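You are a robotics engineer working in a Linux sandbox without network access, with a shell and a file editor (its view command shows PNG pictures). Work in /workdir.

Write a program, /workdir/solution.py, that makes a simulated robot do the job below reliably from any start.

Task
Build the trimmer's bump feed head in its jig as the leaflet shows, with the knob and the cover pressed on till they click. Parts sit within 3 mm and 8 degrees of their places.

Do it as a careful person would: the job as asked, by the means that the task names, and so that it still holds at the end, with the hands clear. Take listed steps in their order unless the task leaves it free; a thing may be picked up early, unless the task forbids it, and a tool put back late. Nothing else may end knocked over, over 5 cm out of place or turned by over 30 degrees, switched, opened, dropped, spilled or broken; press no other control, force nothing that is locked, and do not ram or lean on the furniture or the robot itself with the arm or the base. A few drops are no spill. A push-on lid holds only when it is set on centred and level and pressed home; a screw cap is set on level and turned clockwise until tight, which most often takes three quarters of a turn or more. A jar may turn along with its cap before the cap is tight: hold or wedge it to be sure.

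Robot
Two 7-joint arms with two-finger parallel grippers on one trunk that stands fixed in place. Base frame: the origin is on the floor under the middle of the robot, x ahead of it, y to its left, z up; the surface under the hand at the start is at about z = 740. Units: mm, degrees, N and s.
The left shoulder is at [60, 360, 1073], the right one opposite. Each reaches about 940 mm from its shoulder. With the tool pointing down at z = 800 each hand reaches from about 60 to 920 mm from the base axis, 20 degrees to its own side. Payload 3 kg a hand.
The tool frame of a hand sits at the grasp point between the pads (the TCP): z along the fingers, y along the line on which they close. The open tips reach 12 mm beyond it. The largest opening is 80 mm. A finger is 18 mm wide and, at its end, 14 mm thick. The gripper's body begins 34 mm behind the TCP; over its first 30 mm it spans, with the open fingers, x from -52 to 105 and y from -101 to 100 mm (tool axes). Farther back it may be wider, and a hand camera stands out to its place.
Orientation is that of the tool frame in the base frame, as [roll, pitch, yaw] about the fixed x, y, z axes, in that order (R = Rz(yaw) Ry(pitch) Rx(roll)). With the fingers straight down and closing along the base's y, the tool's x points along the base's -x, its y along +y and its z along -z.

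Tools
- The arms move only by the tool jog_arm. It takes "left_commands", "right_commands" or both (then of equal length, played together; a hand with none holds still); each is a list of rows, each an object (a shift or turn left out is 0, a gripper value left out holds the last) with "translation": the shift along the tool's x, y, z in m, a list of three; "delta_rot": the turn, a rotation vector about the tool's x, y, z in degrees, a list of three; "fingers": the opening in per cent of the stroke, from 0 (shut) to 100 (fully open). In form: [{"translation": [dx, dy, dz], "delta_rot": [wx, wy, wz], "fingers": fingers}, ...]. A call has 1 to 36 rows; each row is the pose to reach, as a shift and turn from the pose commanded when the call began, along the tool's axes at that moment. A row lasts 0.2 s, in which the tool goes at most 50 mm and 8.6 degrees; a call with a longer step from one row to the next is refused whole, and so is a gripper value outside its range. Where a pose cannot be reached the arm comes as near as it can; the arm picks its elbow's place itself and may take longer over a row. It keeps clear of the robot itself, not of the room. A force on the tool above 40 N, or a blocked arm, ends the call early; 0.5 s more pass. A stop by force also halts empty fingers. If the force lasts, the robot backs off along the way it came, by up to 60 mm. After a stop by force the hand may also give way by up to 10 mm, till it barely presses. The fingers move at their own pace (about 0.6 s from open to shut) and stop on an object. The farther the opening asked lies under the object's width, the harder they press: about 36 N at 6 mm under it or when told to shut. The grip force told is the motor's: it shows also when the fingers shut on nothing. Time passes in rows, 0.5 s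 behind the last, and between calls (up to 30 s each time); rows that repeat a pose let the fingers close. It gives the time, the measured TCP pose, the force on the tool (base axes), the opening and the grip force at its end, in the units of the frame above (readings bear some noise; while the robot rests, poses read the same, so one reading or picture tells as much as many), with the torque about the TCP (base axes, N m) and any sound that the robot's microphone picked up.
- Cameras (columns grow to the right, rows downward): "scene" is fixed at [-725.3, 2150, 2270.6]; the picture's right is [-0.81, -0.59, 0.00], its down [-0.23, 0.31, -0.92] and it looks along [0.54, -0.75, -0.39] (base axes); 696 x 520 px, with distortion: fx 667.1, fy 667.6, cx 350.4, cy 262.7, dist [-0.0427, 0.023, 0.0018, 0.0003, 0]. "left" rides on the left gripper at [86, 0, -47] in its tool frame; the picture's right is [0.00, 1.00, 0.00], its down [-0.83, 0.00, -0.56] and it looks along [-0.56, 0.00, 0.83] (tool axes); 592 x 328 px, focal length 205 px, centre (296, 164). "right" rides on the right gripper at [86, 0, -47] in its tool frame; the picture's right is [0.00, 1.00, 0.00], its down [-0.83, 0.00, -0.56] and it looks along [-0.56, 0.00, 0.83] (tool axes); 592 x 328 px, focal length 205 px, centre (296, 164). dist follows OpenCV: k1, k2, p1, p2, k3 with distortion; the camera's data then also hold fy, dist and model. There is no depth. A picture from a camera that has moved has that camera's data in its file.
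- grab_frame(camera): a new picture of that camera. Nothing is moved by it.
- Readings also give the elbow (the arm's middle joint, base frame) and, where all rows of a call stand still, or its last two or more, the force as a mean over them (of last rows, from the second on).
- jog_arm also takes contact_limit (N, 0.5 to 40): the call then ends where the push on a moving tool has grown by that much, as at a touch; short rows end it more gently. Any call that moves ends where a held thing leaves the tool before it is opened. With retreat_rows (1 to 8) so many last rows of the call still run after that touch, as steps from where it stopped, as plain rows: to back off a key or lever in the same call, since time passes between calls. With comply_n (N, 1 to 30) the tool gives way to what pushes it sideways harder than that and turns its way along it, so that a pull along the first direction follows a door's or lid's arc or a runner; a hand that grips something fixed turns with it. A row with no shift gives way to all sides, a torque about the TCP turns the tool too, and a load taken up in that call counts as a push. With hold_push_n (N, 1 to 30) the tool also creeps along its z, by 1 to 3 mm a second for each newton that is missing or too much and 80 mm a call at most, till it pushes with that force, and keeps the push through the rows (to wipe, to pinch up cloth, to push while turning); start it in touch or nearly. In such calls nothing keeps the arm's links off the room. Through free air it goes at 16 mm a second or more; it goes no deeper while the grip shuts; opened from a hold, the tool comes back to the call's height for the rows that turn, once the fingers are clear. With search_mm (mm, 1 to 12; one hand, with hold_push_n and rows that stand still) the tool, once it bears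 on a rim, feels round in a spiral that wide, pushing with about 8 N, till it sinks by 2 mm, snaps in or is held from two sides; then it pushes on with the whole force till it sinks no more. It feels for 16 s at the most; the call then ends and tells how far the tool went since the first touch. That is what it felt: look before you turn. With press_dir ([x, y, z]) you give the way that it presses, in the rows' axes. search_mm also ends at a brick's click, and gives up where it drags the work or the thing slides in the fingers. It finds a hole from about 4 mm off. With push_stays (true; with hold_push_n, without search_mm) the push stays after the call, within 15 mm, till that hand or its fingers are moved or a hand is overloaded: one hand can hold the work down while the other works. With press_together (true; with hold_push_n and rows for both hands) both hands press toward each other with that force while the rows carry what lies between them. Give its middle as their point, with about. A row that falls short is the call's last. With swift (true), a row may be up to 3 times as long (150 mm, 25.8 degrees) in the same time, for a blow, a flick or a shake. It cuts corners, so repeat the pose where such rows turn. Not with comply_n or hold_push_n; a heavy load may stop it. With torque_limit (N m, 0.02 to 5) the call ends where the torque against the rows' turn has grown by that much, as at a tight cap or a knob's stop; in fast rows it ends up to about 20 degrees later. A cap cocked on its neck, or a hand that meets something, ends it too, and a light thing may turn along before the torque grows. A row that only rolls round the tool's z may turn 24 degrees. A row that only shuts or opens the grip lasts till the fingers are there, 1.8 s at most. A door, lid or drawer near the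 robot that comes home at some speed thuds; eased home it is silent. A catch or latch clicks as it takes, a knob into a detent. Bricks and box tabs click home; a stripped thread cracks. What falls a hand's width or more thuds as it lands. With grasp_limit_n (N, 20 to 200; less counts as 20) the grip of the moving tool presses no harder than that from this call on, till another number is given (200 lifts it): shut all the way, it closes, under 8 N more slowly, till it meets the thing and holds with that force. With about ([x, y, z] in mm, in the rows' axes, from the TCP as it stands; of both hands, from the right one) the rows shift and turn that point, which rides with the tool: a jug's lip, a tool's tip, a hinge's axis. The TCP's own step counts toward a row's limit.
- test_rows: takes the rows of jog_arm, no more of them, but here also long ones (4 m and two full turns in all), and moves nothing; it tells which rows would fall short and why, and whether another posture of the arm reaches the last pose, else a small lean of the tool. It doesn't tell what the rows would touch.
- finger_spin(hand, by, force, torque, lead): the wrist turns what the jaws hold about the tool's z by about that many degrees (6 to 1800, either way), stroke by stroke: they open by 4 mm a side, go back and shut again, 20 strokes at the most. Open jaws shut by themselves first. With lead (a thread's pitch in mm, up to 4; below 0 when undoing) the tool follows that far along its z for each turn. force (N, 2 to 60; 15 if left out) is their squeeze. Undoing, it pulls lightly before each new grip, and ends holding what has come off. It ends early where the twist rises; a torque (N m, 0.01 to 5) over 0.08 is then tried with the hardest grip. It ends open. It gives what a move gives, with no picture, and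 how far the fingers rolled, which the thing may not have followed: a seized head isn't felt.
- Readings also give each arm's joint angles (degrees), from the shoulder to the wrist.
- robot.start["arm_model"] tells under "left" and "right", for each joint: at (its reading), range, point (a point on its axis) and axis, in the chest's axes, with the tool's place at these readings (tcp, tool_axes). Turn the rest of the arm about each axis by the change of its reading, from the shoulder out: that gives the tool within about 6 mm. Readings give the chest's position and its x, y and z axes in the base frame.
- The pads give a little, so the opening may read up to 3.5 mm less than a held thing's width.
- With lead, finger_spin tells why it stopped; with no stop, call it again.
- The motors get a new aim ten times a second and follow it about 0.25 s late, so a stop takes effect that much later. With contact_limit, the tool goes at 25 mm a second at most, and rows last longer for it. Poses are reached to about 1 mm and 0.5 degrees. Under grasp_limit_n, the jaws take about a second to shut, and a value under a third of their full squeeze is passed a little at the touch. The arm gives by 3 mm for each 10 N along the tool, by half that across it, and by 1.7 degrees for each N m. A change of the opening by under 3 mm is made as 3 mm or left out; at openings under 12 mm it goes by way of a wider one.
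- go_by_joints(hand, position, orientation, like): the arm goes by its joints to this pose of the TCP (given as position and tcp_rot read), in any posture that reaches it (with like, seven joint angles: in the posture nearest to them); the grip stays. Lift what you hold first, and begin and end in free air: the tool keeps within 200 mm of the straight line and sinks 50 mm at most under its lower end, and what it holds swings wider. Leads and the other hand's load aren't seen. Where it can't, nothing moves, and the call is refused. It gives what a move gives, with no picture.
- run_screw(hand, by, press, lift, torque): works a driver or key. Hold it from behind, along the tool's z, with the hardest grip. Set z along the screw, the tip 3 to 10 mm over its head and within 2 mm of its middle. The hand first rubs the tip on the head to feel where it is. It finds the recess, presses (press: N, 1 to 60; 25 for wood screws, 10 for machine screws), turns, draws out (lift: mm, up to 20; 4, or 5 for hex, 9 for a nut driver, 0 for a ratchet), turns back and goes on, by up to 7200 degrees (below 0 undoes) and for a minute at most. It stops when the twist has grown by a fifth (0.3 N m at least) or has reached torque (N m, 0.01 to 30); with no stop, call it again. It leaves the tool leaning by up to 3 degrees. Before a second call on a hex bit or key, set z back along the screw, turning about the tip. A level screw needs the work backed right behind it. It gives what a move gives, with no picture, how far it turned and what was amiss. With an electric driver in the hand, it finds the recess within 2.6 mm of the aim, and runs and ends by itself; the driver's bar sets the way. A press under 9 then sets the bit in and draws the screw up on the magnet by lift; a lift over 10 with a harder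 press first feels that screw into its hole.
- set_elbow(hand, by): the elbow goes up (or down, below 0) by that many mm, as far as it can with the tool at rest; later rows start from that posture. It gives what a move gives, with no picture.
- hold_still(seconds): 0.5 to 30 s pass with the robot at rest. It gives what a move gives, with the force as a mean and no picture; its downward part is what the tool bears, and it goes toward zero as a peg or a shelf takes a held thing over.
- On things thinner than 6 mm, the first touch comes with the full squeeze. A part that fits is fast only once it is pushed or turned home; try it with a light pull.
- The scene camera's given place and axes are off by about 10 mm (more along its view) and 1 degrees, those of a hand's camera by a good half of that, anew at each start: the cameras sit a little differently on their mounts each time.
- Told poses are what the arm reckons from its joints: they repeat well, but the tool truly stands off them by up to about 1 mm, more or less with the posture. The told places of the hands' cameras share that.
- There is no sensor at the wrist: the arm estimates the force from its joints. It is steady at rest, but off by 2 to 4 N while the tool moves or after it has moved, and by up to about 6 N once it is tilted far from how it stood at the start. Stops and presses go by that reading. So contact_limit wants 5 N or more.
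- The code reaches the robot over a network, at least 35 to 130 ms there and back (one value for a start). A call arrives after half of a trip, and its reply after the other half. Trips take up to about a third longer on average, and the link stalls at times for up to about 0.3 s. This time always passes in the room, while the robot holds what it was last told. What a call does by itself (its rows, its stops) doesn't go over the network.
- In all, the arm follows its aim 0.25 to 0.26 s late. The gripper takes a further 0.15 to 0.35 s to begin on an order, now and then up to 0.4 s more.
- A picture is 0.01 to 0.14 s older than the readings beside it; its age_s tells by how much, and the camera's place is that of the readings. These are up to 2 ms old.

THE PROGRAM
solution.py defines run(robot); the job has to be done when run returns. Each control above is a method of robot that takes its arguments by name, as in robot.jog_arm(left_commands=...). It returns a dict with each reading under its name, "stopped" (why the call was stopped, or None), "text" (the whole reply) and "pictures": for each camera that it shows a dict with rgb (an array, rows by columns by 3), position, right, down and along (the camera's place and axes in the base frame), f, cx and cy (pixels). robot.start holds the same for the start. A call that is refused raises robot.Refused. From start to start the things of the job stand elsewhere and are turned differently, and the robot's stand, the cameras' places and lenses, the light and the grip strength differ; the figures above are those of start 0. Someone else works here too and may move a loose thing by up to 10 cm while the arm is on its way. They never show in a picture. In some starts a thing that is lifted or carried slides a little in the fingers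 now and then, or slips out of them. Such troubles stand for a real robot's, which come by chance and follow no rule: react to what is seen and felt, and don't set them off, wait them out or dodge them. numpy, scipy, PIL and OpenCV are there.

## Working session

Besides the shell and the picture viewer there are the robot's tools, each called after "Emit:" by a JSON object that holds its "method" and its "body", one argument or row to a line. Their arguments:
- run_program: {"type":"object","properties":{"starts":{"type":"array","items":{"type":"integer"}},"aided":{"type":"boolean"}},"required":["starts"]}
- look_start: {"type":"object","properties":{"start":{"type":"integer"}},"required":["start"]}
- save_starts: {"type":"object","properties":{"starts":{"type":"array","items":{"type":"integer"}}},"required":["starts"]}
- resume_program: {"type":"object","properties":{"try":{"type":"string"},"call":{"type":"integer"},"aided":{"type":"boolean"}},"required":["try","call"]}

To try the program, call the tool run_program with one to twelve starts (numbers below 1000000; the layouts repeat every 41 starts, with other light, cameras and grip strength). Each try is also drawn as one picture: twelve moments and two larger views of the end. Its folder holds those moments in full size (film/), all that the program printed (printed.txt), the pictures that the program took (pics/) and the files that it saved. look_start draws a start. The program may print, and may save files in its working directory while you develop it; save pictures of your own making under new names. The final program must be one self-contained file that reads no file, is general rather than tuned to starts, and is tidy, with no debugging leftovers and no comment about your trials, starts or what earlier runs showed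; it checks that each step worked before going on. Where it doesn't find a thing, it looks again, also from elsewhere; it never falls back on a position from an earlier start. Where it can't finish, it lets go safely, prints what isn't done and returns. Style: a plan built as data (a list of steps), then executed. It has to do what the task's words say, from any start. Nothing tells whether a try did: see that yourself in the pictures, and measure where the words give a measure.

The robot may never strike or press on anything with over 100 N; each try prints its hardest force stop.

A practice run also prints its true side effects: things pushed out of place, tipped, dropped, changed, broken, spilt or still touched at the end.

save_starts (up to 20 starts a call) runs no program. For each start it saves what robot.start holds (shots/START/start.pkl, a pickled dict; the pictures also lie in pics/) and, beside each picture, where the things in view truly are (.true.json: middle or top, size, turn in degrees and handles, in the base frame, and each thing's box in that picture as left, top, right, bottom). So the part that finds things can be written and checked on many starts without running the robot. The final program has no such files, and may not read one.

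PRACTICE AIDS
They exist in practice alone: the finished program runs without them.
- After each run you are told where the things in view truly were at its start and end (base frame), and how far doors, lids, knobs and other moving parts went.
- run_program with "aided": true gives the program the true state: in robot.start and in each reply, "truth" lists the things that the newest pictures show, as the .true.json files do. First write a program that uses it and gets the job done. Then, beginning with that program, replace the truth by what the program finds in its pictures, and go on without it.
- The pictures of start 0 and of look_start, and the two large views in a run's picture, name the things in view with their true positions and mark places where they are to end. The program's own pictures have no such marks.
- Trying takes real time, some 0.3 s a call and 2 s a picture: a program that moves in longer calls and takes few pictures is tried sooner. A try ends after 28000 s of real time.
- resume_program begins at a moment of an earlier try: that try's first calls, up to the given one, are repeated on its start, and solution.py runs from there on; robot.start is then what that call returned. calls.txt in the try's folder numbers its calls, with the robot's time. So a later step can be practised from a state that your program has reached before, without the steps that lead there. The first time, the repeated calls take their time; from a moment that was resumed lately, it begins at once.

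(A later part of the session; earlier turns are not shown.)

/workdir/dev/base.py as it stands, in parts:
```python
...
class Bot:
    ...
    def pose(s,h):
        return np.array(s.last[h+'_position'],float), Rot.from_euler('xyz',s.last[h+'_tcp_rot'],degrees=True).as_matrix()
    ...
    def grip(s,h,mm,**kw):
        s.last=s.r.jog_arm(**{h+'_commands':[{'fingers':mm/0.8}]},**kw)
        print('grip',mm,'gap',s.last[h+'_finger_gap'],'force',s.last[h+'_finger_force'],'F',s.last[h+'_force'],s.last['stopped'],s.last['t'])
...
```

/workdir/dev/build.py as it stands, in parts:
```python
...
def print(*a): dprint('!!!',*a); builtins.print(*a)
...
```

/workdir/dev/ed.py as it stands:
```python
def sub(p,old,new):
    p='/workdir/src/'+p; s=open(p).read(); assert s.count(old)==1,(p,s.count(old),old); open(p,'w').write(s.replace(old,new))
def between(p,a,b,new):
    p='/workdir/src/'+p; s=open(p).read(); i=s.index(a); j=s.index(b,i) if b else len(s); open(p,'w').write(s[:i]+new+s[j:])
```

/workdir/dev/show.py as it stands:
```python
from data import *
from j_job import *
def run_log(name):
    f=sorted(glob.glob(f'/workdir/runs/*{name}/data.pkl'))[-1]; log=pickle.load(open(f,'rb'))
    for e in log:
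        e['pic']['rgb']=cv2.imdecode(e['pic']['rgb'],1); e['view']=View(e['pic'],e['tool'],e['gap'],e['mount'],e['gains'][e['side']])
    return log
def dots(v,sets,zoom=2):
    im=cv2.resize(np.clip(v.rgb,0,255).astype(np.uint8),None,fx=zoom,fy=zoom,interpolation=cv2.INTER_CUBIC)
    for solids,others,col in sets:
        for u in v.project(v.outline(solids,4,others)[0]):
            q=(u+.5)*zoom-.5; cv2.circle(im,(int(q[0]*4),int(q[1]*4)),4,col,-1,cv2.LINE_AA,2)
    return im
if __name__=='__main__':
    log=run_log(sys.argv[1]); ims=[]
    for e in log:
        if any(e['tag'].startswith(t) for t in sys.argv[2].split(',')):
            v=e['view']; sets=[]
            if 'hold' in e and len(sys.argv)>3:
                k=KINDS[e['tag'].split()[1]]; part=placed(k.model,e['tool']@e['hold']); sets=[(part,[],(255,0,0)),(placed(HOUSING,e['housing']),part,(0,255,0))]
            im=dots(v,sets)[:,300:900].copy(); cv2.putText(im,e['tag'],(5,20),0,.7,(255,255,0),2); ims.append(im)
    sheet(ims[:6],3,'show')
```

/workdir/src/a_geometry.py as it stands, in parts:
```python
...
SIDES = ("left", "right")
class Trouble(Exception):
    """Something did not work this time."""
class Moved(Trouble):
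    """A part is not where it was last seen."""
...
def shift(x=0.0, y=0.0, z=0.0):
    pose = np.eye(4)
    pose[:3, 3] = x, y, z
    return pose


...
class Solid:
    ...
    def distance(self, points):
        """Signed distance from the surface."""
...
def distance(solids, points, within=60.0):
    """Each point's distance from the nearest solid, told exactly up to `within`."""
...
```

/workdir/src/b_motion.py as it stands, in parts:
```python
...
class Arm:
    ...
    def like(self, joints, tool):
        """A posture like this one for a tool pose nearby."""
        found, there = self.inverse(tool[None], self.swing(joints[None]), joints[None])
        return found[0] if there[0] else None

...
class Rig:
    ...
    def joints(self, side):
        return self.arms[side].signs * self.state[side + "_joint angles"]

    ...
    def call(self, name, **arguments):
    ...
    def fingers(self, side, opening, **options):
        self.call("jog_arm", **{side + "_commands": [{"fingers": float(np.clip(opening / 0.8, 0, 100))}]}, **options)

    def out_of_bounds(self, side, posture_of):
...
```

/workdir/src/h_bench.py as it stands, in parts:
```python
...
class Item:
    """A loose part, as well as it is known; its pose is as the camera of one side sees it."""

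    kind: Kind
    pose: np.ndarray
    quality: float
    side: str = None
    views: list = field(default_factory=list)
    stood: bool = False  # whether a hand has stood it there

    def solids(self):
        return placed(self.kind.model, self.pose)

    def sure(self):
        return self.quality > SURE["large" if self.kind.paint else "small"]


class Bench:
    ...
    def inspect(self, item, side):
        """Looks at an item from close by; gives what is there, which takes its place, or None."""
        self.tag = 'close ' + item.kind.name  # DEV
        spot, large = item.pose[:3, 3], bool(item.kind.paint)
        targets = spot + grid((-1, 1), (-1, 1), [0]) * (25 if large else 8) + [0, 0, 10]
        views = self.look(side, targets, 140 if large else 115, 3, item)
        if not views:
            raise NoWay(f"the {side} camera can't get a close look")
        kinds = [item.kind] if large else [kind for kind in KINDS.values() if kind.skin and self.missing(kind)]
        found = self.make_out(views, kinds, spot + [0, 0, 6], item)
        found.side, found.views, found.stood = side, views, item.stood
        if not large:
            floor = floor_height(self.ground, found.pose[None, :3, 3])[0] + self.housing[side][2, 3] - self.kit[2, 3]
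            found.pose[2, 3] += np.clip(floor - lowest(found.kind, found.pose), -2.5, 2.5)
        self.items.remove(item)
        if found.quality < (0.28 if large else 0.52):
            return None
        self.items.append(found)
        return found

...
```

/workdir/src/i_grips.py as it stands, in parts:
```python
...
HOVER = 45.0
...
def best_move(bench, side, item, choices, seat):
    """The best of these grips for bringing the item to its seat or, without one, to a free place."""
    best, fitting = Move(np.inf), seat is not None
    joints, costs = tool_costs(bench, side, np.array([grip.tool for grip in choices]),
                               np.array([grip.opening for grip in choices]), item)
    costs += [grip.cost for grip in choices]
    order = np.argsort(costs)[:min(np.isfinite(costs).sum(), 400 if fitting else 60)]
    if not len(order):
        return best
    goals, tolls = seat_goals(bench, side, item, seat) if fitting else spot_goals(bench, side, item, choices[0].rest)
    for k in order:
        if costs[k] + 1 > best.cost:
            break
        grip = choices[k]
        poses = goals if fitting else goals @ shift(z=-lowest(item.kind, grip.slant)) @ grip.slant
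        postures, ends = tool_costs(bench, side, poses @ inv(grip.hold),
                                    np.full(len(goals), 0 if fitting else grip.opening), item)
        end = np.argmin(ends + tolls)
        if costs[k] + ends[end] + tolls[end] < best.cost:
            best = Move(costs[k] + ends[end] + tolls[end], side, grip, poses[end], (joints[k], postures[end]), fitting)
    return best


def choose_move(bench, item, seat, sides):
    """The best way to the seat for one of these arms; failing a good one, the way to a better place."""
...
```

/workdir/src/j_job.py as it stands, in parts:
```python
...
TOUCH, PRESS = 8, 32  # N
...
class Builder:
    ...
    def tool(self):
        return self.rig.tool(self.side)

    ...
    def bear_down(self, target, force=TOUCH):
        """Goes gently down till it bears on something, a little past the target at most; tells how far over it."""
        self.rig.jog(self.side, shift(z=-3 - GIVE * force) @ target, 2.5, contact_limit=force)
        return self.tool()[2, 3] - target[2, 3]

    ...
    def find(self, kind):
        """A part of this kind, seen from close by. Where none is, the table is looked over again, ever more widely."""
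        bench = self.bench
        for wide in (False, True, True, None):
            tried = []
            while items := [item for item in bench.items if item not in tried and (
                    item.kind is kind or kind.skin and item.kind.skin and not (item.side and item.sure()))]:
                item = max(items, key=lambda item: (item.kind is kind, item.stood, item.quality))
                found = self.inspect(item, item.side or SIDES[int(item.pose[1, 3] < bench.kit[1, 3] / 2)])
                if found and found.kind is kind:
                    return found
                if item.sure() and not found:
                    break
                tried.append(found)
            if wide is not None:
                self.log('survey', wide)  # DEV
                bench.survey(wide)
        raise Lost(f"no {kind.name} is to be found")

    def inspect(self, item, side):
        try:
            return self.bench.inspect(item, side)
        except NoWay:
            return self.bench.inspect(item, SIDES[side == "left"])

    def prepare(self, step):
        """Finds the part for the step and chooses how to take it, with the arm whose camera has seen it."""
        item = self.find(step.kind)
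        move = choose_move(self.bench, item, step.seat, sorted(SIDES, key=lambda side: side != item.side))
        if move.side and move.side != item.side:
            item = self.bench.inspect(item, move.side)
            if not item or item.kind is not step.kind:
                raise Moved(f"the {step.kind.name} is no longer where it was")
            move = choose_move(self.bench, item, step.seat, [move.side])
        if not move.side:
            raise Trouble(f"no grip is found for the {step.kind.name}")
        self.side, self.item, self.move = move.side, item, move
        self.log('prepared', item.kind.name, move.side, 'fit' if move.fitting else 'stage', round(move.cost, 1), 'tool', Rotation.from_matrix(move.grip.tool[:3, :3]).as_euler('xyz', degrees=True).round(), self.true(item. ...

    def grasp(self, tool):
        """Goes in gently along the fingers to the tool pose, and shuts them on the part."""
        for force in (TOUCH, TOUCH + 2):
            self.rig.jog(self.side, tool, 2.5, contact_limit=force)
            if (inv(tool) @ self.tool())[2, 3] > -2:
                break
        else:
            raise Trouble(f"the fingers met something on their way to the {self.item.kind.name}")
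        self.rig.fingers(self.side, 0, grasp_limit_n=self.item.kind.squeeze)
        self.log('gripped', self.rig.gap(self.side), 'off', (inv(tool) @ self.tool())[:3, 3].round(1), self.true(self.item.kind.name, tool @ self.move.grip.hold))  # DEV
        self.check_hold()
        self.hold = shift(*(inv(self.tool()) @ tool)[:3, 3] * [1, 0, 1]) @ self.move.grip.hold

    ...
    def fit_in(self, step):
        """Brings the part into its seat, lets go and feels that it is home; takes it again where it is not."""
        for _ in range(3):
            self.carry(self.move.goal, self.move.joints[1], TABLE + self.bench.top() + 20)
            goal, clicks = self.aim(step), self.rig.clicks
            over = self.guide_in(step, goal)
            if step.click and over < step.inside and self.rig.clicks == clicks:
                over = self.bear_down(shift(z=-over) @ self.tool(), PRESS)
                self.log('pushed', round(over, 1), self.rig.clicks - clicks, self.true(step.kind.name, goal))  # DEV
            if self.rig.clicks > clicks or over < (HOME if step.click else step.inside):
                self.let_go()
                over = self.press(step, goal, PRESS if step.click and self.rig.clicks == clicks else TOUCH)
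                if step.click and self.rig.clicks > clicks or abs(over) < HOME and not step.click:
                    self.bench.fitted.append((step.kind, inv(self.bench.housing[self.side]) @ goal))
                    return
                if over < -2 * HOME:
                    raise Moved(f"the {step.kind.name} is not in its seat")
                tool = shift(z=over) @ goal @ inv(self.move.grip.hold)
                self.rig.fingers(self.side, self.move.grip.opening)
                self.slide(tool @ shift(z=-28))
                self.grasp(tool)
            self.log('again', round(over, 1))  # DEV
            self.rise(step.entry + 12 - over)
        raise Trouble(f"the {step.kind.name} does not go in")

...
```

```bash
cd /workdir && cat src/c_vision.py src/e_metal.py src/f_finding.py
```

```text
from b_motion import *  # DEV


# ---------------------------------------------------------------- pictures

class View:
    """One picture of a hand camera. That camera's pictures share the correction of its mount and colours."""

    def __init__(self, picture, tool, opening, mount, gain=1.0):
        self.rgb = np.asarray(picture["rgb"], np.float32) * np.float32(gain)
        self.told = shift(*picture["position"])
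        self.told[:3, :3] = Rotation.from_matrix(np.c_[picture["right"], picture["down"], picture["along"]]).as_matrix()
        self.focus, self.centre = picture["f"], np.array([picture["cx"], picture["cy"]]) - 0.5
        self.tool, self.mount = tool, mount
        self.fingers = placed(finger_solids(opening), tool)
        self.fields = {}
        self.blocked = self.covered([], 3).astype(np.float32)

    def from_hand(self, squash):
        """The same picture in the tool's frame, for a thing that the fingers squash to this share of its width."""
        view = copy.copy(self)
        view.told = np.diag([1, squash, 1, 1]) @ inv(self.tool) @ self.told
        view.fingers, view.tool = placed(self.fingers, inv(self.tool)), np.eye(4)
        return view

    def past(self, solids):
        """The same picture without what these solids hide."""
        view = copy.copy(self)
        view.blocked = self.covered(solids, 2).astype(np.float32)
        return view

    def camera(self, mount=None):
        return self.told @ nudge(np.eye(4), self.mount if mount is None else mount)

    def eye(self):
        return self.camera()[:3, 3]

    def pixel(self, point):
        """The width of a pixel at that point."""
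        return max((point - self.eye()) @ self.told[:3, 2], 30) / self.focus

    def project(self, points, mount=None):
        """Columns and rows; far outside the picture for what lies behind the camera."""
        camera = self.camera(mount)
        local = (points - camera[:3, 3]) @ camera[:3, :3]
        return local[..., :2] * (self.focus / np.maximum(local[..., 2:], 1e-2)) + self.centre

    def covered(self, solids, grow):
        """The pixels that the solids or the fingers take up."""
        mask = np.zeros(self.rgb.shape[:2], np.uint8)
        for solid in [*solids, *self.fingers]:
            points = solid.edges(max(solid.extent.max() / 12, 1))[0]
            pixels = self.project(np.vstack([points, solid.corners()]) if solid.kind == "box" else points)
            pixels = pixels[np.abs(pixels).max(1) < 4000]
            if len(pixels) > 2:
                cv2.fillConvexPoly(mask, cv2.convexHull(np.round(pixels).astype(np.int32)), 1)
        return cv2.dilate(mask, cv2.getStructuringElement(cv2.MORPH_ELLIPSE, (2 * grow + 1,) * 2)) > 0

    def tint(self, *weights):
        """How far each pixel's colour leans to this mix of red, green and blue, whatever its brightness."""
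        smooth = cv2.GaussianBlur(self.rgb, (0, 0), 0.8)
        return smooth @ np.float32(weights) / (smooth.mean(2) + 15)

    def edge_field(self, blur):
        """Edge direction as a doubled angle, near 1 in length on a clear edge and near 0 on a plain surface."""
        if blur not in self.fields:
            smooth = np.log(cv2.GaussianBlur(self.rgb, (0, 0), blur) + 30)
            across, down = (cv2.Sobel(smooth, cv2.CV_32F, *order, scale=1 / 8) for order in ((1, 0), (0, 1)))
            energy = (across ** 2 + down ** 2).sum(2)
            floor = 6 * np.percentile(energy, 30) + 0.0004 / blur ** 2
            ridge = cv2.dilate(energy, np.ones((2 * int(blur + 0.5) + 1,) * 2, np.uint8))
            doubled = np.dstack([(across ** 2 - down ** 2).sum(2), 2 * (across * down).sum(2)])
            self.fields[blur] = doubled / (ridge + floor)[..., None]
        return self.fields[blur]

    def shows(self, points, solids):
        """Which points are in the picture, and not behind the solids or the fingers."""
        pixels = self.project(points)
        seen = np.all((pixels > 3) & (pixels < np.array(self.rgb.shape[1::-1]) - 4), 1)
        seen &= lookup(self.blocked, pixels) == 0
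        rays = unit(self.eye() - points[seen])[:, None] * np.geomspace(0.7, 120, 26)[:, None]
        seen[seen] = distance(solids, points[seen, None] + rays, 0.0).min(1) > -0.15
        return seen

    def traced(self, points, directions, solids):
        """Those points of some lines that this view shows, and the lines' normals in the picture."""
        seen = self.shows(points, solids)
        points, directions = points[seen], directions[seen]
        along = self.project(points + 0.1 * directions) - self.project(points)
        kept = np.linalg.norm(along, axis=1) * np.linalg.norm(points - self.eye(), axis=1) > 0.02 * self.focus
        return points[kept], unit(along[kept])[:, ::-1] * [-1, 1]

    def outline(self, solids, spacing, others=()):
        """The solids' edges, traced with points so many pixels apart."""
        lines = [solid.edges(spacing * self.pixel(solid.pose[:3, 3]), self.eye()) for solid in solids]
        return self.traced(*join(lines), [*solids, *others])

    def agreement(self, points, normals, blur):
        """From -1 to 1: how well the picture's edges at the points lie across the normals."""
        doubled = np.c_[normals[:, 0] ** 2 - normals[:, 1] ** 2, 2 * normals[:, 0] * normals[:, 1]]
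        return (lookup(self.edge_field(blur), self.project(points)) * doubled).sum(-1)

    def nearest_edges(self, points, normals, reach):
        """For each point the pixel of the best edge along its normal, and from 0 to 1 how clear that edge is."""
        pixels, steps = self.project(points), span(reach + 1.5, 0.25)
        lines = pixels[:, None] + steps[:, None] * normals[:, None]
        profile = sum(lookup(self.rgb, lines + aside * normals[:, None, ::-1] * [1, -1], cv2.INTER_CUBIC)
                      for aside in (-1, 0, 1)) / 3
        slope = np.linalg.norm(profile[:, 4:] - profile[:, :-4], axis=2) / (profile.mean((1, 2))[:, None] + 30)
        steps, rows = steps[2:-2], np.arange(len(points))[:, None]
        summit = ndimage.maximum_filter1d(slope, 5) == slope
        summit[:, :3] = summit[:, -3:] = False
        merit = summit * np.sqrt(slope) * np.exp(-0.5 * (steps / (0.7 * reach)) ** 2)
        window = np.clip(merit.argmax(1), 3, len(steps) - 4)[:, None] + np.arange(-3, 4)
        crest = slope[rows, window]
        weights = crest - crest.min(1, keepdims=True) + 1e-9
        offsets = (weights * steps[window]).sum(1) / weights.sum(1)
        clearness = summit.any(1) * crest[:, 3] ** 2 / (crest[:, 3] ** 2 + 0.08 ** 2)
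        return pixels + offsets[:, None] * normals, clearness


def lookup(image, pixels, how=cv2.INTER_LINEAR):
    """The image's values at any array of pixel places, 0 outside it."""
    flat = pixels.reshape(-1, 2).astype(np.float32)
    rows = np.pad(flat, ((0, 1024 - len(flat) % 1024), (0, 0))).reshape(-1, 1024, 2)
    values = cv2.remap(image.astype(np.float32, copy=False), rows, None, how)
    return values.reshape(-1, *image.shape[2:])[:len(flat)].reshape(pixels.shape[:-1] + image.shape[2:])


def top_map(views, images, weights, cells):
    """The views' images laid on the cells and averaged, and the weight that each cell got."""
    total = count = 0
    for view, image, weight in zip(views, images, weights):
        pixels = view.project(cells)
        total, count = total + lookup(image * weight, pixels), count + lookup(weight, pixels)
    return total / np.maximum(count, 1e-3), count


# ---------------------------------------------------------------- fitting models to pictures

FLAT, RAISED, TILTING, ANY_WAY = (0, 1, 5), (0, 1, 2, 5), (0, 1, 2, 3, 4), range(6)
MOUNT_DOUBT = np.array([4, 4, 9, 0.6, 0.6, 0.6])


def score(views, model, pose, others=(), blur=1.0):
    """The mean agreement of the pictures with the model's edges."""
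    votes = np.concatenate([view.agreement(*view.outline(placed(model, pose), 2.5, others), blur) for view in views])
    return votes.sum() / (len(votes) + 20)


def scan(views, model, poses, offsets, others=(), blur=1.5):
    """Tries each pose at each offset; gives for each pose the best score and place, the best first."""
    results = []
    for pose in poses:
        total, count = np.zeros(len(offsets)), 20
        for view in views:
            points, normals = view.outline(placed(model, pose), 2.5 * blur, others)
            total += view.agreement(points + offsets[:, None], normals, blur).sum(1)
            count += len(points)
        results.append((total.max() / count, shift(*offsets[total.argmax()]) @ pose))
    return sorted(results, key=lambda result: -result[0])


def fit(views, model, pose, free, reaches=(3, 2, 1.5), others=(), mount=None):
    """Moves the model in its free ways till its edges lie on the pictures'; corrects a camera's mount as well."""
    free = [*free, *range(6, 6 if mount is None else 12)]
    for reach in reaches:
        matches = []
        for view in views:
            points, normals = view.outline(placed(model, pose), 3, others)
            if len(points):
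                matches.append((view, apply(inv(pose), points), normals, *view.nearest_edges(points, normals, reach)))
        if not matches:
            break

        def misses(change):
            return np.concatenate([((view.project(apply(nudge(pose, change), local), view.mount + change[6:]) - found)
                                    * normals).sum(1) for view, local, normals, found, _ in matches])

        missed, clearness = misses(np.zeros(12)), np.concatenate([match[-1] for match in matches])
        rates = np.array([(misses(0.01 * axis) - missed) / 0.01 for axis in np.eye(12)[free]])
        stiffness = np.r_[np.full(6, 0.05), 10 / MOUNT_DOUBT ** 2][free]
        held = np.r_[np.zeros(6), np.zeros(6) if mount is None else mount][free]
        change = np.zeros(12)
        for softness in np.geomspace(reach, max(reach / 4, 0.5), 8):
            weighted = rates * clearness / (1 + ((missed + change[free] @ rates) / softness) ** 2)
            change[free] = -np.linalg.solve(weighted @ rates.T + np.diag(stiffness), weighted @ missed + stiffness * held)
        pose = nudge(pose, change)
        if mount is not None:
            mount += change[6:]
    return pose
from d_models import *  # DEV


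# ---------------------------------------------------------------- bright metal

# Neither the green top nor wood, in light or shade, has any of this mix of red, green and blue; grey has.
FOREIGN = np.float32([0.18, -0.71, 0.67])


def skin(solids, step):
    """Points all over the surface, and the normal at each, as long as the area that it stands for."""
    reach = np.max([np.abs(solid.pose[:3, :3]) @ solid.extent + np.abs(solid.pose[:3, 3]) for solid in solids], 0)
    points = grid(*(span(size + step, step) for size in reach))
    depth = distance(solids, points)
    points, depth = points[(depth <= 0) & (depth > -step)], depth[(depth <= 0) & (depth > -step)]
    normals = unit(np.stack([distance(solids, points + axis) - depth for axis in 1e-3 * np.eye(3)], 1)
                   - np.stack([distance(solids, points - axis) - depth for axis in 1e-3 * np.eye(3)], 1))
    return points - depth[:, None] * normals, normals * step ** 2


class Gleam:
    """The shine round one spot of a view. Bright metal shows where it mirrors the room, not the table."""

    def __init__(self, view, spot, others):
        self.view, self.others, self.scale = view, others, view.pixel(spot)
        window = np.zeros(view.rgb.shape[:2], np.uint8)
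        ball = view.project(spot + 28 * unit(grid(*[(-1, -0.4, 0.4, 1)] * 3)))
        cv2.fillConvexPoly(window, cv2.convexHull(np.clip(ball, -4000, 4000).astype(np.int32)), 1)
        self.window = (window * ~view.covered(others, 2)).astype(np.float32)
        shine = view.rgb @ FOREIGN
        known = cv2.GaussianBlur(shine, (0, 0), 1.0)[self.window > 0]
        self.shine = (shine - (np.percentile(known, 35) if len(known) else 0)) * self.window
        self.images = {}

    def image(self, blur):
        if blur not in self.images:
            smooth = cv2.GaussianBlur(self.shine, (0, 0), max(blur / self.scale, 0.6))
            self.images[blur] = cv2.GaussianBlur(smooth, (0, 0), max(blur / self.scale, 0.6)) / (np.linalg.norm(smooth) + 20)
        return self.images[blur]

    def template(self, part, pose, hiding):
        """The part's points that shine in this view, a weight for each, and the share that the window shows."""
        points, normals = apply(pose, part.skin[0]), part.skin[1] @ pose[:3, :3].T
        to_eye, sizes = unit(self.view.eye() - points), np.linalg.norm(normals, axis=1)
        areas = (to_eye * normals).sum(1)
        weights = areas * np.clip(3 * (2 * areas * normals[:, 2] / (sizes ** 2 + 1e-9) - to_eye[:, 2]) + 0.5, 0, 1)
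        if part.wire:
            weights = 0.3 * sizes
        lit = np.flatnonzero(weights > 0)
        lit = lit[self.view.shows(points[lit], [] if part.wire else placed(part.model, pose))]
        whole = weights[lit].sum() + 1e-6
        lit = lit[self.view.shows(points[lit], hiding)]
        pixels = self.view.project(points[lit])
        weights = weights[lit] * lookup(self.window, pixels) / self.scale ** 2
        if weights.sum() < 3:
            return part.skin[0][:1], np.zeros(1), 0.0
        pixels = np.round(pixels - pixels.min(0) + 10).astype(int)
        canvas = np.zeros(pixels.max(0) + 10, np.float32)
        np.add.at(canvas, tuple(pixels.T), weights)
        share = weights.sum() * self.scale ** 2 / whole
        weights = weights / np.maximum(cv2.GaussianBlur(canvas, (0, 0), 1.0)[tuple(pixels.T)], 1)
        canvas[:] = 0
        np.add.at(canvas, tuple(pixels.T), weights)
        norm = np.linalg.norm(cv2.GaussianBlur(canvas, (0, 0), max(part.blur / self.scale, 0.6)))
        return part.skin[0][lit], weights / norm, share


def likeness(gleams, part, pose, hiding):
    """A function that tells from 0 to 1 how well the shine, and a wire's edges, fit the part at poses near this one."""
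    templates = [gleam.template(part, pose, hiding) for gleam in gleams]
    shares = sum(share for _, _, share in templates) + 0.1
    coils = [gleam.view.traced(apply(pose, part.wire[0]), part.wire[1] @ pose[:3, :3].T, hiding)
             for gleam in gleams if part.wire]

    def like(poses):
        shine = sum(share / shares * lookup(gleam.image(part.blur), gleam.view.project(apply(poses, points))) @ weights
                    for gleam, (points, weights, share) in zip(gleams, templates))
        edges = sum(gleam.view.agreement(apply(poses @ inv(pose), points), normals, 0.6).sum(-1)
                    for gleam, (points, normals) in zip(gleams, coils))
        return 0.7 * shine + 1.2 * edges / (sum(len(points) for points, _ in coils) + 20) if part.wire else shine

    return like


def polish(gleams, part, pose, hiding):
    """The best pose near this one, and how well it fits."""
    for step in (0.9, 0.45, 0.2):
        shifts = grid(span(2 * step, step), span(2 * step, step), span(step, step))
        poses = np.repeat([nudge(pose, [0, 0, 0, 0, 0, yaw]) for yaw in span(10 * step, 5 * step)], len(shifts), 0)
        poses[:, :3, 3] += np.tile(shifts, (5, 1))
        pose = poses[likeness(gleams, part, pose, hiding)(poses).argmax()]
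    return float(likeness(gleams, part, pose, hiding)(pose)), pose
from e_metal import *  # DEV


# ---------------------------------------------------------------- finding the kit and what stands round it

WOOD = np.array([168, 140, 103])


def chart(frame, xs, ys, z):
    """A level sheet of cells, rows along the frame's x and columns along its y."""
    return apply(frame, grid(xs, ys, [z])).reshape(len(xs), len(ys), 3)


def ramp(values, low, high):
    return np.clip((values - low) / (high - low), 0, 1)


def greenness(view):
    return ramp(view.tint(-1, 1, 0), -0.03, 0.1)


def find_kit(views):
    """The kit's pose: its board is a plain oblong in the green top, with the housing near its middle."""
    step, best = 5, []
    cells = chart(shift(600), span(550, step), span(650, step), TABLE + 10)
    green, seen = top_map(views, [greenness(view) for view in views], [1 - view.blocked for view in views], cells)
    green = ((2 * green - 1) * (seen > 0.5)).astype(np.float32)
    patch = chart(np.eye(4), span(290, step), span(290, step), 0)
    for yaw in range(0, 180, 4):
        outside = Solid("box", BOARD[0].size, -500, 500, turn("z", yaw)).distance(patch)
        rim, inside = (outside > 4) & (outside < 24), (outside < -4) & (outside > -30)
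        match = cv2.filter2D(green, -1, np.float32(rim / rim.sum() - inside / inside.sum()))
        best.append((match.max(), yaw, cells.reshape(-1, 3)[match.argmax()]))
    match, yaw, (x, y, _) = max(best, key=lambda entry: entry[0])
    board = fit(views, BOARD, shift(x, y, TABLE) @ turn("z", yaw) @ shift(-20), FLAT, (10, 8, 6, 4))
    ends = [board, board @ shift(40) @ turn("z", 180)]
    quality, kit = scan(views, HOUSING[:1], ends, grid(span(12, 2), span(12, 2), [0]))[0]
    print('kit', round(match, 2), round(quality, 2))  # DEV
    if match < 0.9 or quality < 0.2:
        raise Trouble("the board with the housing is not in sight")
    return min(ends, key=lambda end: np.abs(end - kit).max())


def find_table(views, kit):
    """The outline of the green top round the kit, a little inside its edge."""
    cells = chart(kit @ shift(-70), span(330, 5), span(520, 5), 0)
    green, seen = top_map(views, [greenness(view) for view in views], [1 - view.blocked for view in views], cells)
    top = (green > 0.7) & (seen > 0.5) | (distance(placed(BOARD, kit), cells) < 25)
    labels, _ = ndimage.label(ndimage.binary_erosion(top, np.ones((5, 5))))
    return cv2.convexHull(np.float32(cells[labels == np.bincount(labels[labels > 0]).argmax()][:, :2]))[:, 0]


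def within(outline, points):
    """Which points lie over a convex outline."""
    sides, ways = np.roll(outline, -1, 0) - outline, points[..., None, :2] - outline
    return np.all(sides[:, 0] * ways[..., 1] - sides[:, 1] * ways[..., 0] >= 0, -1)


def balance(views, kit):
    """The gains that give the board its own colour in one camera's pictures; these get them at once."""
    wood = apply(kit @ BOARD[0].pose, grid(span(80, 8), span(220, 8), [6]))
    colours = np.vstack([lookup(view.rgb, view.project(wood[view.shows(wood, [])])) for view in views])
    gain = WOOD / np.median(colours, 0) if len(colours) > 50 else np.ones(3)
    for view in views:
        view.rgb *= np.float32(gain)
    return gain


def calibrate(views, kit, others):
    """Corrects one camera's mount by its views of the kit; gives how well the kit then fits, and its pose."""
    mount, tries = views[0].mount, []
    for guess in ((0, 0, 0), (0, 0, -14), (0, 0, 14), *grid((-5, 5), (-5, 5), (-14, 14))):
        mount[:] = *guess, 0, 0, 0
        pose = fit(views, BOARD, kit, FLAT, (20, 14, 10), others, mount)
        pose = fit(views, BOARD + HOUSING[:1], pose, FLAT, (10, 8, 6, 4), others, mount)
        pose = fit(views, BOARD + HOUSING, pose, RAISED, (4, 3, 2, 1.5), others, mount)
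        tries.append((score(views[-4:], HOUSING, pose, others), pose, mount.copy()))
        if tries[-1][0] > 0.45:
            break
    quality, pose, mount[:] = max(tries, key=lambda entry: entry[0])
    print('tries', np.round([t[0] for t in tries], 2))  # DEV
    return quality, pose


def find_leaflet(views, kit):
    """The leaflet's pose: where a sheet behind the board is white just inside its edges and not outside."""
    whites = [ramp(view.tint(*FOREIGN), 0.05, 0.09) * ramp(view.rgb.min(2), 70, 110) for view in views]

    def border(inset):
        foot = grid([0], span(200, 10), [inset]) if inset > 0 else grid([inset], span(200, 10), [0]) @ SHEET[:3, :3]
        return apply(SHEET, np.vstack([foot, grid([0], (inset - 210, 210 - inset), np.arange(15, 290, 15))]))

    pose = kit @ shift(190)
    for reach, step in (((70, 60, 12), 6), ((8, 8, 2), 2)):
        poses = np.array([pose @ shift(x, y) @ turn("z", yaw)
                          for x, y, yaw in grid(span(reach[0], step), span(reach[1], step), span(reach[2], step / 3))])
        inner, outer = (top_map(views, whites, [1 - view.blocked for view in views], apply(poses, border(inset)))
                        for inset in (step + 1, -step - 1))
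        weights = np.minimum(inner[1], outer[1])
        match = ((inner[0] - outer[0]) * weights).sum(1) / (weights.sum(1) + 20)
        pose = poses[match.argmax()]
    print('leaflet', round(match.max(), 2))  # DEV
    if match.max() < 0.2:
        raise Trouble("the leaflet is not in sight")
    return pose @ shift(-5)  # its foot lies in its own shade


def find_cloth(views, kit):
    """Stepped solids round each heap of orange cloth beside the board."""
    step, heaps = 4, []
    cells = chart(np.eye(4), span(300, step), span(600, step), 10)
    orange, _ = top_map(views, [ramp(view.tint(1, 0, -1), 0.55, 0.7) for view in views],
                        [1 - view.blocked for view in views], apply(kit, cells))
    labels, count = ndimage.label(ndimage.binary_opening((orange > 0.6) & (distance(BOARD, cells) > 30), np.ones((4, 4))))
    for label in range(1, count + 1):
        foot = cells[labels == label][:, :2]
        if len(foot) * step ** 2 > 5000:
            middle, half = (foot.max(0) + foot.min(0)) / 2, np.ptp(foot, axis=0) / 2
            heaps += [Solid("box", np.maximum(half - inset, 50), 0, height, kit @ shift(*middle))
                      for inset, height in ((0, 65), (25, 100), (45, 132))]
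    return heaps
```

```bash
cd /workdir && for f in runs/0{19,20,21,22,23,24,25}_*/log.txt; do grep -H -B1 "STOPPED.*left the tool" $f | cut -c1-175; done; echo; grep -c "does not reach" runs/0{19,20,21,22,23,24,25}_*/log.txt | grep -v ":0"
```

```text
runs/020_start0/log.txt-[189 t357] gripped 23.4 off [-0.1 -0.8  0.2] TRUE-est [ 0.6  1.8 -0. ] yaw 166.0 tilt 0 (est yaw 2.5 tilt 0.0)
runs/020_start0/log.txt:      STOPPED go_by_joints stopped (left hand): the held thing left the tool; the commanded pose is now the measured one
runs/021_start0/log.txt-[318 t591] gripped 52.1 off [ 0.2 -0.1 -0.2] TRUE-est [-0.1 -1.2 -0.1] yaw -180.0 tilt 0 (est yaw 90.7 tilt 0.2)
runs/021_start0/log.txt:      STOPPED go_by_joints stopped (right hand): the held thing left the tool; the commanded pose is now the measured one
--
runs/021_start0/log.txt-[474 t858] gripped 52.1 off [-0.8 -0.3 -0. ] TRUE-est [ 0.3 -1.2  0.1] yaw 89.0 tilt 0 (est yaw 179.5 tilt 0.1)
runs/021_start0/log.txt:      STOPPED go_by_joints stopped (right hand): the held thing left the tool; the commanded pose is now the measured one
runs/021_start1/log.txt-      HEARD go_by_joints ['heard: thud']
runs/021_start1/log.txt:      STOPPED go_by_joints stopped (left hand): the held thing left the tool; the commanded pose is now the measured one
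--
runs/021_start1/log.txt-[173 t329] gripped 14.0 off [-0.1  0.3 -0.1] TRUE-est [0.3 0.6 0.2] yaw 133.0 tilt 83 (est yaw 136.5 tilt 83.0)
runs/021_start1/log.txt:      STOPPED jog_arm stopped in row 4 (left hand): the held thing left the tool; the commanded pose is now the measured one
runs/021_start10/log.txt-[151 t261] gripped 7.8 off [-0.5  0.2 -0.4] TRUE-est [-0.3  0.1  0. ] yaw -30.0 tilt 1 (est yaw 60.0 tilt 0.0)
runs/021_start10/log.txt:      STOPPED jog_arm stopped in row 4 (left hand): the held thing left the tool; the commanded pose is now the measured one
--
runs/021_start10/log.txt-[203 t362] gripped 7.8 off [0.2 0.4 0.4] TRUE-est [-1.2  1.5  1.2] yaw -109.0 tilt 0 (est yaw 161.5 tilt 0.0)
runs/021_start10/log.txt:      STOPPED jog_arm stopped in row 4 (left hand): the held thing left the tool; the commanded pose is now the measured one
--
runs/021_start10/log.txt-[350 t619] gripped 33.0 off [ 0.6 -0.1  0.1] TRUE-est [0.1 0.3 2.1] yaw -127.0 tilt 0 (est yaw 0.0 tilt 0.4)
runs/021_start10/log.txt:      STOPPED go_by_joints stopped (left hand): the held thing left the tool; the commanded pose is now the measured one
runs/021_start4/log.txt-[218 t370] gripped 33.2 off [0.4 0.5 0.2] TRUE-est [ 0.6 -1.1  2.2] yaw 90.0 tilt 0 (est yaw -0.0 tilt 0.3)
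runs/021_start4/log.txt:      STOPPED jog_arm stopped in row 4 (right hand): the held thing left the tool; the commanded pose is now the measured one
runs/023_start22/log.txt-[208 t364] gripped 32.8 off [0.3 0.2 0.1] TRUE-est [0.4 0.2 0.3] yaw -151.0 tilt 0 (est yaw 0.0 tilt 0.0)
runs/023_start22/log.txt:      STOPPED go_by_joints stopped (left hand): the held thing left the tool; the commanded pose is now the measured one
runs/025_start30/log.txt-[117 t217] gripped 7.8 off [-0.4 -0.2  1.3] TRUE-est [-0.4  0.7  0.1] yaw -149.0 tilt 0 (est yaw 121.2 tilt 0.0)
runs/025_start30/log.txt:      STOPPED jog_arm stopped in row 4 (left hand): the held thing left the tool; the commanded pose is now the measured one
--
runs/025_start30/log.txt-[209 t386] gripped 7.8 off [-0.2  0.1 -0.2] TRUE-est [-0.2 -0.3  0. ] yaw -180.0 tilt 180 (est yaw 90.0 tilt 0.0)
runs/025_start30/log.txt:      STOPPED go_by_joints stopped (left hand): the held thing left the tool; the commanded pose is now the measured one
runs/025_start35/log.txt-[228 t395] gripped 23.6 off [ 0.5 -0.1 -0.5] TRUE-est [-0.8 -0.4  0.8] yaw 167.0 tilt 0 (est yaw 1.0 tilt 0.0)
runs/025_start35/log.txt:      STOPPED go_by_joints stopped (right hand): the held thing left the tool; the commanded pose is now the measured one

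runs/025_start27/log.txt:2
runs/025_start32/log.txt:1grep: runs/019_*/log.txt: No such file or directory
grep: runs/022_*/log.txt: No such file or directory
grep: runs/019_*/log.txt: No such file or directory
grep: runs/022_*/log.txt: No such file or directory
```

```bash
cd /workdir && cat dev/ed.py dev/build.py dev/rep.py; cat runs/025_start35/printed.txt | cut -c1-250 | head -20
```

```text
def sub(p,old,new):
    p='/workdir/src/'+p; s=open(p).read(); assert s.count(old)==1,(p,s.count(old),old); open(p,'w').write(s.replace(old,new))
def between(p,a,b,new):
    p='/workdir/src/'+p; s=open(p).read(); i=s.index(a); j=s.index(b,i) if b else len(s); open(p,'w').write(s[:i]+new+s[j:])
import sys,glob,re
dev='dev' in sys.argv[1:]
def conv(l):
    if '# DEV' not in l: return l
    return l.replace('print(','dprint(') if dev and not re.match(r'from [a-z]_\w+ import',l) else ''
text='\n\n'.join(''.join(map(conv,open(n))).strip('\n')+'\n' for n in sorted(glob.glob('/workdir/src/[a-z]_*.py')))
text=re.sub(r'\n{4,}','\n\n\n',text); text=re.sub(r'\n{3,}(?=    )','\n\n',text)
if dev: text=text.replace('\nTABLE = ','''
np.set_printoptions(suppress=True,linewidth=200)
import builtins
LOGFILE=open('log.txt','w')
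def dprint(*a): builtins.print(*a,file=LOGFILE,flush=True)
def print(*a): dprint('!!!',*a); builtins.print(*a)
TABLE = ''',1)
open('/workdir/solution.py','w').write(text)
compile(text,'s','exec'); print(len(text.splitlines()),'lines')
import sys,glob,re
for d in sorted(glob.glob(f'/workdir/runs/{sys.argv[1]}_*'),key=lambda d:int(d.split('start')[1])):
    out=[]; s=int(d.split('start')[1])
    try: L=open(d+'/log.txt').read().splitlines()
    except OSError: print(d,'no log'); continue
    for l in L:
        w=re.sub(r'^\[\d+ t\d+\] +','',l).split()
        if not w: continue
        if w[0]=='=====': out.append('|')
        elif w[0]=='prepared': out.append(f"{w[1][:3]}:{w[2][0]}{'' if w[3]=='fit' else 'S'}{'' if float(w[4])<6 else '('+w[4]+')'}")
        elif w[0]=='sunk': out.append(f'{float(w[1]):.0f}' if abs(float(w[1]))>1.5 else '.')
        elif w[0]=='felt': out.append('F')
        elif w[0]=='pushed': out.append('c' if w[2]!='0' else 'NOCLICK'+w[1])
        elif w[0]=='pressed' and abs(float(w[1]))>1.4: out.append('P'+w[1])
        elif w[0]=='again': out.append('AGAIN')
        elif w[0]=='survey': out.append('SURVEY'+w[1][0])
        elif w[0]=='!!!': out.append('<'+l.split(': ',1)[-1][:70]+'>')
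        elif w[0]=='STOPPED': out.append('STOP:'+l.split(': ',1)[-1][:28])
        elif w[0]=='HEARD' and 'snap' not in l: out.append(l.split('heard: ')[1][:-2].upper())
        elif w[0]=='Traceback': out.append('CRASH')
    print(s,f'({s%41})',' '.join(out),L[-1])
To put the spring over the boss, it tries again: the right arm did not get where it was sent: stopped (right hand): the held thing left the tool; the commanded pose is now the measured one.
To press the knob on, it tries again: the knob does not sit right in the fingers.
```

```bash
cd /workdir/dev && cat > e1.py <<'E'
from ed import *
sub('h_bench.py',"""    stood: bool = False  # whether a hand has stood it there
""","""    stood: bool = False  # whether a hand has stood it there
    snubs: int = 0  # how often no grip was found for it
""")
sub('h_bench.py',"found.side, found.views, found.stood = side, views, item.stood","found.side, found.views, found.stood, found.snubs = side, views, item.stood, item.snubs")
sub('j_job.py',"(item.kind is kind, item.stood, item.quality))","(item.kind is kind, -item.snubs, item.stood, item.quality))")
between('j_job.py',"    def prepare(self, step):","        self.side, self.item, self.move = move.side",'''    def prepare(self, step):
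        """Chooses how to take the step's part, or a neighbour that is in its way, with the arm that has seen it."""
        bench, item, seat = self.bench, self.find(step.kind), step.seat
        others = [other for other in bench.items if other is not item and other.sure() and not other.stood]
        if item.snubs > 1 and others:
            item.snubs, place = 1, item.pose[:3, 3]
            item, seat = min(others, key=lambda other: distance(other.solids(), place, 500.0)), None
        move = choose_move(bench, item, seat, sorted(SIDES, key=lambda side: side != item.side))
        if move.side and move.side != item.side:
            kind, item = item.kind, bench.inspect(item, move.side)
            if not item or item.kind is not kind:
                raise Moved(f"the {kind.name} is no longer where it was")
            move = choose_move(bench, item, seat, [move.side])
        if not move.side:
            item.snubs += 1
            raise Trouble(f"no grip is found for the {item.kind.name}")
''')
sub('j_job.py',"""        self.rig.fingers(self.side, 0, grasp_limit_n=self.item.kind.squeeze)
""","""        for _ in range(3):
            if self.rig.fingers(self.side, 0, grasp_limit_n=self.item.kind.squeeze):
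                break
""")
sub('b_motion.py','''        self.call("jog_arm", **{side + "_commands": [{"fingers": float(np.clip(opening / 0.8, 0, 100))}]}, **options)
''','''        """Opens or shuts the fingers, and tells whether they got through without a stop."""
        rows = [{"fingers": float(np.clip(opening / 0.8, 0, 100))}]
        return not self.call("jog_arm", **{side + "_commands": rows}, **options)["stopped"]
''')
sub('i_grips.py',"""        grip = choices[k]
        poses =""","""        grip = choices[k]
        if bench.rig.arms[side].like(joints[k], grip.tool @ shift(z=-HOVER)) is None:
            continue
        poses =""")
sub('j_job.py',"@ target, 2.5, contact_limit=force)\n        return self.tool()","@ target, 2.5 if force < PRESS else 1.5,\n                     contact_limit=force)\n        return self.tool()")
E
python3 e1.py && cd .. && python3 dev/build.py dev && cd dev && python3 t_34.py 34
```

```text
1888 lines
leaflet [496.5 -45.  740. ] 180.0
[ 509. -259.  744.] right 21.7 [170. -30. 178.] True 3
[ 511. -231.  744.] right 19.2 [180.  10.  -6.] True 3
[ 511. -231.  744.] None inf None None 3
[ 509. -259.  744.] right 18.3 [180.  10.  -2.] True 4
```

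Emit:
{"method": "run_program", "body": {
  "starts": [34],
  "aided": true
}}

```text
start 34: the program ran to its end; ended at 504 s after 262 calls; force stops 0; side effects: none; picture: runs/026_start34/film.png
truly, at the start (base frame, mm): arbor bolt middle [605.0, 73.0, 770.0], turned -34.0 degrees; line eyelet middle [509.0, -259.0, 744.0], turned -92.0 degrees; line eyelet middle [511.0, -231.0, 744.0], turned -171.0 degrees; bump spring middle [653.0, 104.0, 767.0], turned 54.0 degrees; wound line spool middle [600.0, -210.0, 772.0], turned 90.0 degrees; bump knob middle [545.0, 45.0, 767.0], turned -33.0 degrees; trimmer head cover middle [679.0, 195.0, 760.0], turned -159.0 degrees; trimmer head housing middle [655.0, -30.0, 776.0], turned 90.0 degrees; orange t-shirt middle [665.0, 372.0, 777.0], its own corners (two of the hem, then the upper outer ends) [[737.0, 371.0, 741.0], [667.0, 358.0, 742.0], [614.0, 461.0, 741.0], [715.0, 298.0, 742.0]], the middle of its top edge [577.0, 383.0, 745.0], 18% lying open; trimmer head kit board middle [635.0, -30.0, 758.0], turned 90.0 degrees; bump feed head leaflet middle [400.0, -45.0, 873.0], turned 90.0 degrees
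truly, at the end (base frame, mm): arbor bolt middle [655.0, -30.0, 771.0], turned 30.0 degrees; line eyelet middle [506.0, -249.0, 744.0], turned -72.0 degrees; line eyelet middle [511.0, -231.0, 744.0], turned -171.0 degrees; bump spring middle [653.0, 104.0, 767.0], turned 54.0 degrees; wound line spool middle [600.0, -210.0, 772.0], turned 90.0 degrees; bump knob middle [545.0, 45.0, 767.0], turned -33.0 degrees; trimmer head cover middle [679.0, 195.0, 760.0], turned -159.0 degrees; orange t-shirt middle [665.0, 372.0, 777.0], its own corners (two of the hem, then the upper outer ends) [[737.0, 371.0, 741.0], [667.0, 358.0, 742.0], [614.0, 461.0, 741.0], [715.0, 298.0, 742.0]], the middle of its top edge [577.0, 383.0, 745.0], 18% lying open
To put an eyelet into the left slot, it tries again: no grip is found for the eyelet.
To put an eyelet into the left slot, it tries again: the eyelet is not in the fingers.
To put an eyelet into the left slot, it tries again: no grip is found for the eyelet.
To put an eyelet into the left slot, it tries again: no grip is found for the eyelet.
To put an eyelet into the left slot, it tries again: no grip is found for the eyelet.
To put an eyelet into the left slot, it tries again: no grip is found for the eyelet.
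To put an eyelet into the left slot, it tries again: no grip is found for the eyelet.
To put an eyelet into the left slot, it tries again: no grip is found for the eyelet.
To put an eyelet into the left slot, it tries again: no grip is found for the eyelet.
To put an eyelet into the left slot, it tries again: no grip is found for the eyelet.
To put an eyelet into the left slot, it tries again: no grip is found for the eyelet.
To put an eyelet into the left slot, it tries again: no grip is found for the eyelet.
To put an eyelet into the left slot, it tries again: no grip is found for the eyelet.
To put an eyelet into the left slot, it tries again: no grip is found for the eyelet.
Stopped: it did not work in any attempt. Not done: put an eyelet into the left slot; put an eyelet into the right slot; put the spring over the boss; put the spool in; press the knob on; press the cover on.
```

```bash
cd /workdir && sed -n '33,110p' runs/026_start34/log.txt | cut -c1-200
```

```text
[78 t153] gripped 12.1 off [-0.1 -0.2 -0. ] TRUE-est [-0.4  0.2 -0.1] yaw -32.0 tilt 3 (est yaw -1.2 tilt 0.0)
[82 t157] in hand -0.7 TRUE-est [-0.9  0.7 -2.6] yaw 30.0 tilt 1 (est yaw 59.9 tilt 0.0)
housing [-0.3  0.3  0. ] -0.1 0.42
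[82 t157]     TRUE-est [0.4 0.2 0. ] yaw 90.0 tilt 0 (est yaw -180.0 tilt 0.0)
[84 t163]    sunk 1.6 off [-0.  -0.9] TRUE-est [-0.3  0.6 -1.7] yaw 30.0 tilt 0 (est yaw 60.4 tilt 0.1)
[89 t170] pressed 0.9 TRUE-est [ 0.4  0.2 -0.1] yaw 30.0 tilt 0 (est yaw 60.0 tilt 0.0)
[90 t172] ===== put an eyelet into the left slot
   made out eyelet 0.86 [ 511.9 -229.5  744.8] 90 1 [0.53 0.57 0.86 0.58 0.63] 3
   move right 4 inf
   move left 4 inf
   move right 11 inf
   move left 11 inf
!!! To put an eyelet into the left slot, it tries again: no grip is found for the eyelet.
   made out eyelet 0.87 [ 509.1 -258.   744.4] 90 83 [0.5  0.57 0.87 0.5  0.56] 3
   move right 4 inf
   move left 4 inf
   move right 11 22.7
   move left 11 inf
[108 t199] prepared eyelet right stage 22.7 tool [170. -30. 173.] TRUE-est [-0.1 -1.  -0.1] yaw -92.0 tilt 90 (est yaw 83.2 tilt 90.0)
   confirm 0.93 0.81
[114 t216] gripped 0.0 off [-0.7  0.3  0.5] TRUE-est [-3.1  8.8 -0.1] yaw -72.0 tilt 90 (est yaw 83.2 tilt 90.0)
[114 t216] gap 0.0
!!! To put an eyelet into the left slot, it tries again: the eyelet is not in the fingers.
   peak 0.49 [678. 195. 768.]
   made out cover 0.53 [679. 194. 760.] 8 111
   peak 0.79 [ 600. -210.  774.]
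   peak 0.26 [543.  45. 762.]
   made out spool 0.6 [ 600.1 -209.4  772.5] 1 0
   peak 0.76 [543.  45. 774.]
   peak 0.46 [654. 105. 768.]
   peak 0.39 [ 513. -237.  756.]
   made out knob 0.58 [544.5  44.7 767.6] 0 0
   peak 0.7 [ 512. -236.  746.]
   peak 0.58 [656. 110. 758.]
   peak 0.4 [ 506. -212.  774.]
   peak 0.3 [ 508. -260.  746.]
   peak 0.26 [1004. -230.  758.]
   peak 0.24 [ 952. -442.  774.]
   made out eyelet 0.68 [ 511.5 -231.9  744.4] 90 103 [0.48 0.53 0.68 0.57 0.56] 4
   made out spring 0.81 [651.8 103.  768.6] 0 -11 [0.4  0.42 0.54 0.81 0.63] 4
   made out spring 0.21 [ 513.  -226.   751.6] 0 -6 [0.15 0.18 0.19 0.21 0.2 ] 4
   made out eyelet 0.73 [ 506.4 -250.7  744.8] 90 3 [0.52 0.58 0.73 0.45 0.44] 4
   made out eyelet 0.81 [ 506.4 -249.2  743.7] 90 3 [0.56 0.58 0.81 0.51 0.63] 3
   move right 4 inf
   move left 4 inf
   move right 11 inf
   move left 11 inf
!!! To put an eyelet into the left slot, it tries again: no grip is found for the eyelet.
   made out eyelet 0.86 [ 511.8 -229.5  743. ] 90 90 [0.57 0.64 0.86 0.54 0.64] 3
   move right 4 inf
   move left 4 inf
   move right 11 inf
   move left 11 inf
!!! To put an eyelet into the left slot, it tries again: no grip is found for the eyelet.
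   made out eyelet 0.86 [ 511.5 -229.5  743.9] 90 90 [0.56 0.59 0.86 0.54 0.63] 3
   move right 4 inf
   move left 4 inf
   move right 11 inf
   move left 11 inf
!!! To put an eyelet into the left slot, it tries again: no grip is found for the eyelet.
   made out eyelet 0.82 [ 506.4 -249.   744.4] 90 2 [0.55 0.6  0.82 0.49 0.62] 3
   move right 4 inf
   move left 4 inf
   move right 11 inf
   move left 11 inf
!!! To put an eyelet into the left slot, it tries again: no grip is found for the eyelet.
   made out eyelet 0.87 [ 511.7 -229.   743.5] 90 90 [0.57 0.63 0.87 0.56 0.7 ] 3
   move right 4 inf
   move left 4 inf
   move right 11 inf
   move left 11 inf
!!! To put an eyelet into the left slot, it tries again: no grip is found for the eyelet.
   made out eyelet 0.87 [ 512.2 -229.   743.7] 90 0 [0.54 0.6  0.87 0.53 0.68] 3
   move right 4 inf
   move left 4 inf
   move right 11 inf
   move left 11 inf
!!! To put an eyelet into the left slot, it tries again: no grip is found for the eyelet.
```

```bash
cd /workdir/dev && python3 show.py 026_start34 "confirm eyelet" && python3 - <<'E'
from show import *
log=run_log('026_start34')
for e in log:
    if e['tag'].startswith('confirm eye'):
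        print(e['tool'].round(2), e['gap'], [(t['name'],t['centre'],t['yaw']) for t in e['truth'] if 'eyelet' in t['name'] or 'leaflet' in t['name']])
E
```

```text
[[  -0.9    0.2   -0.5  540.9]
 [   0.1    1.     0.2 -271.2]
 [   0.5    0.1   -0.8  798.4]
 [   0.     0.     0.     1. ]] 26.6 [('line eyelet', [509.0, -259.0, 744.0], -92.0), ('line eyelet', [511.0, -231.0, 744.0], -171.0), ('bump feed head leaflet', [400.0, -45.0, 873.0], 90.0)]
```

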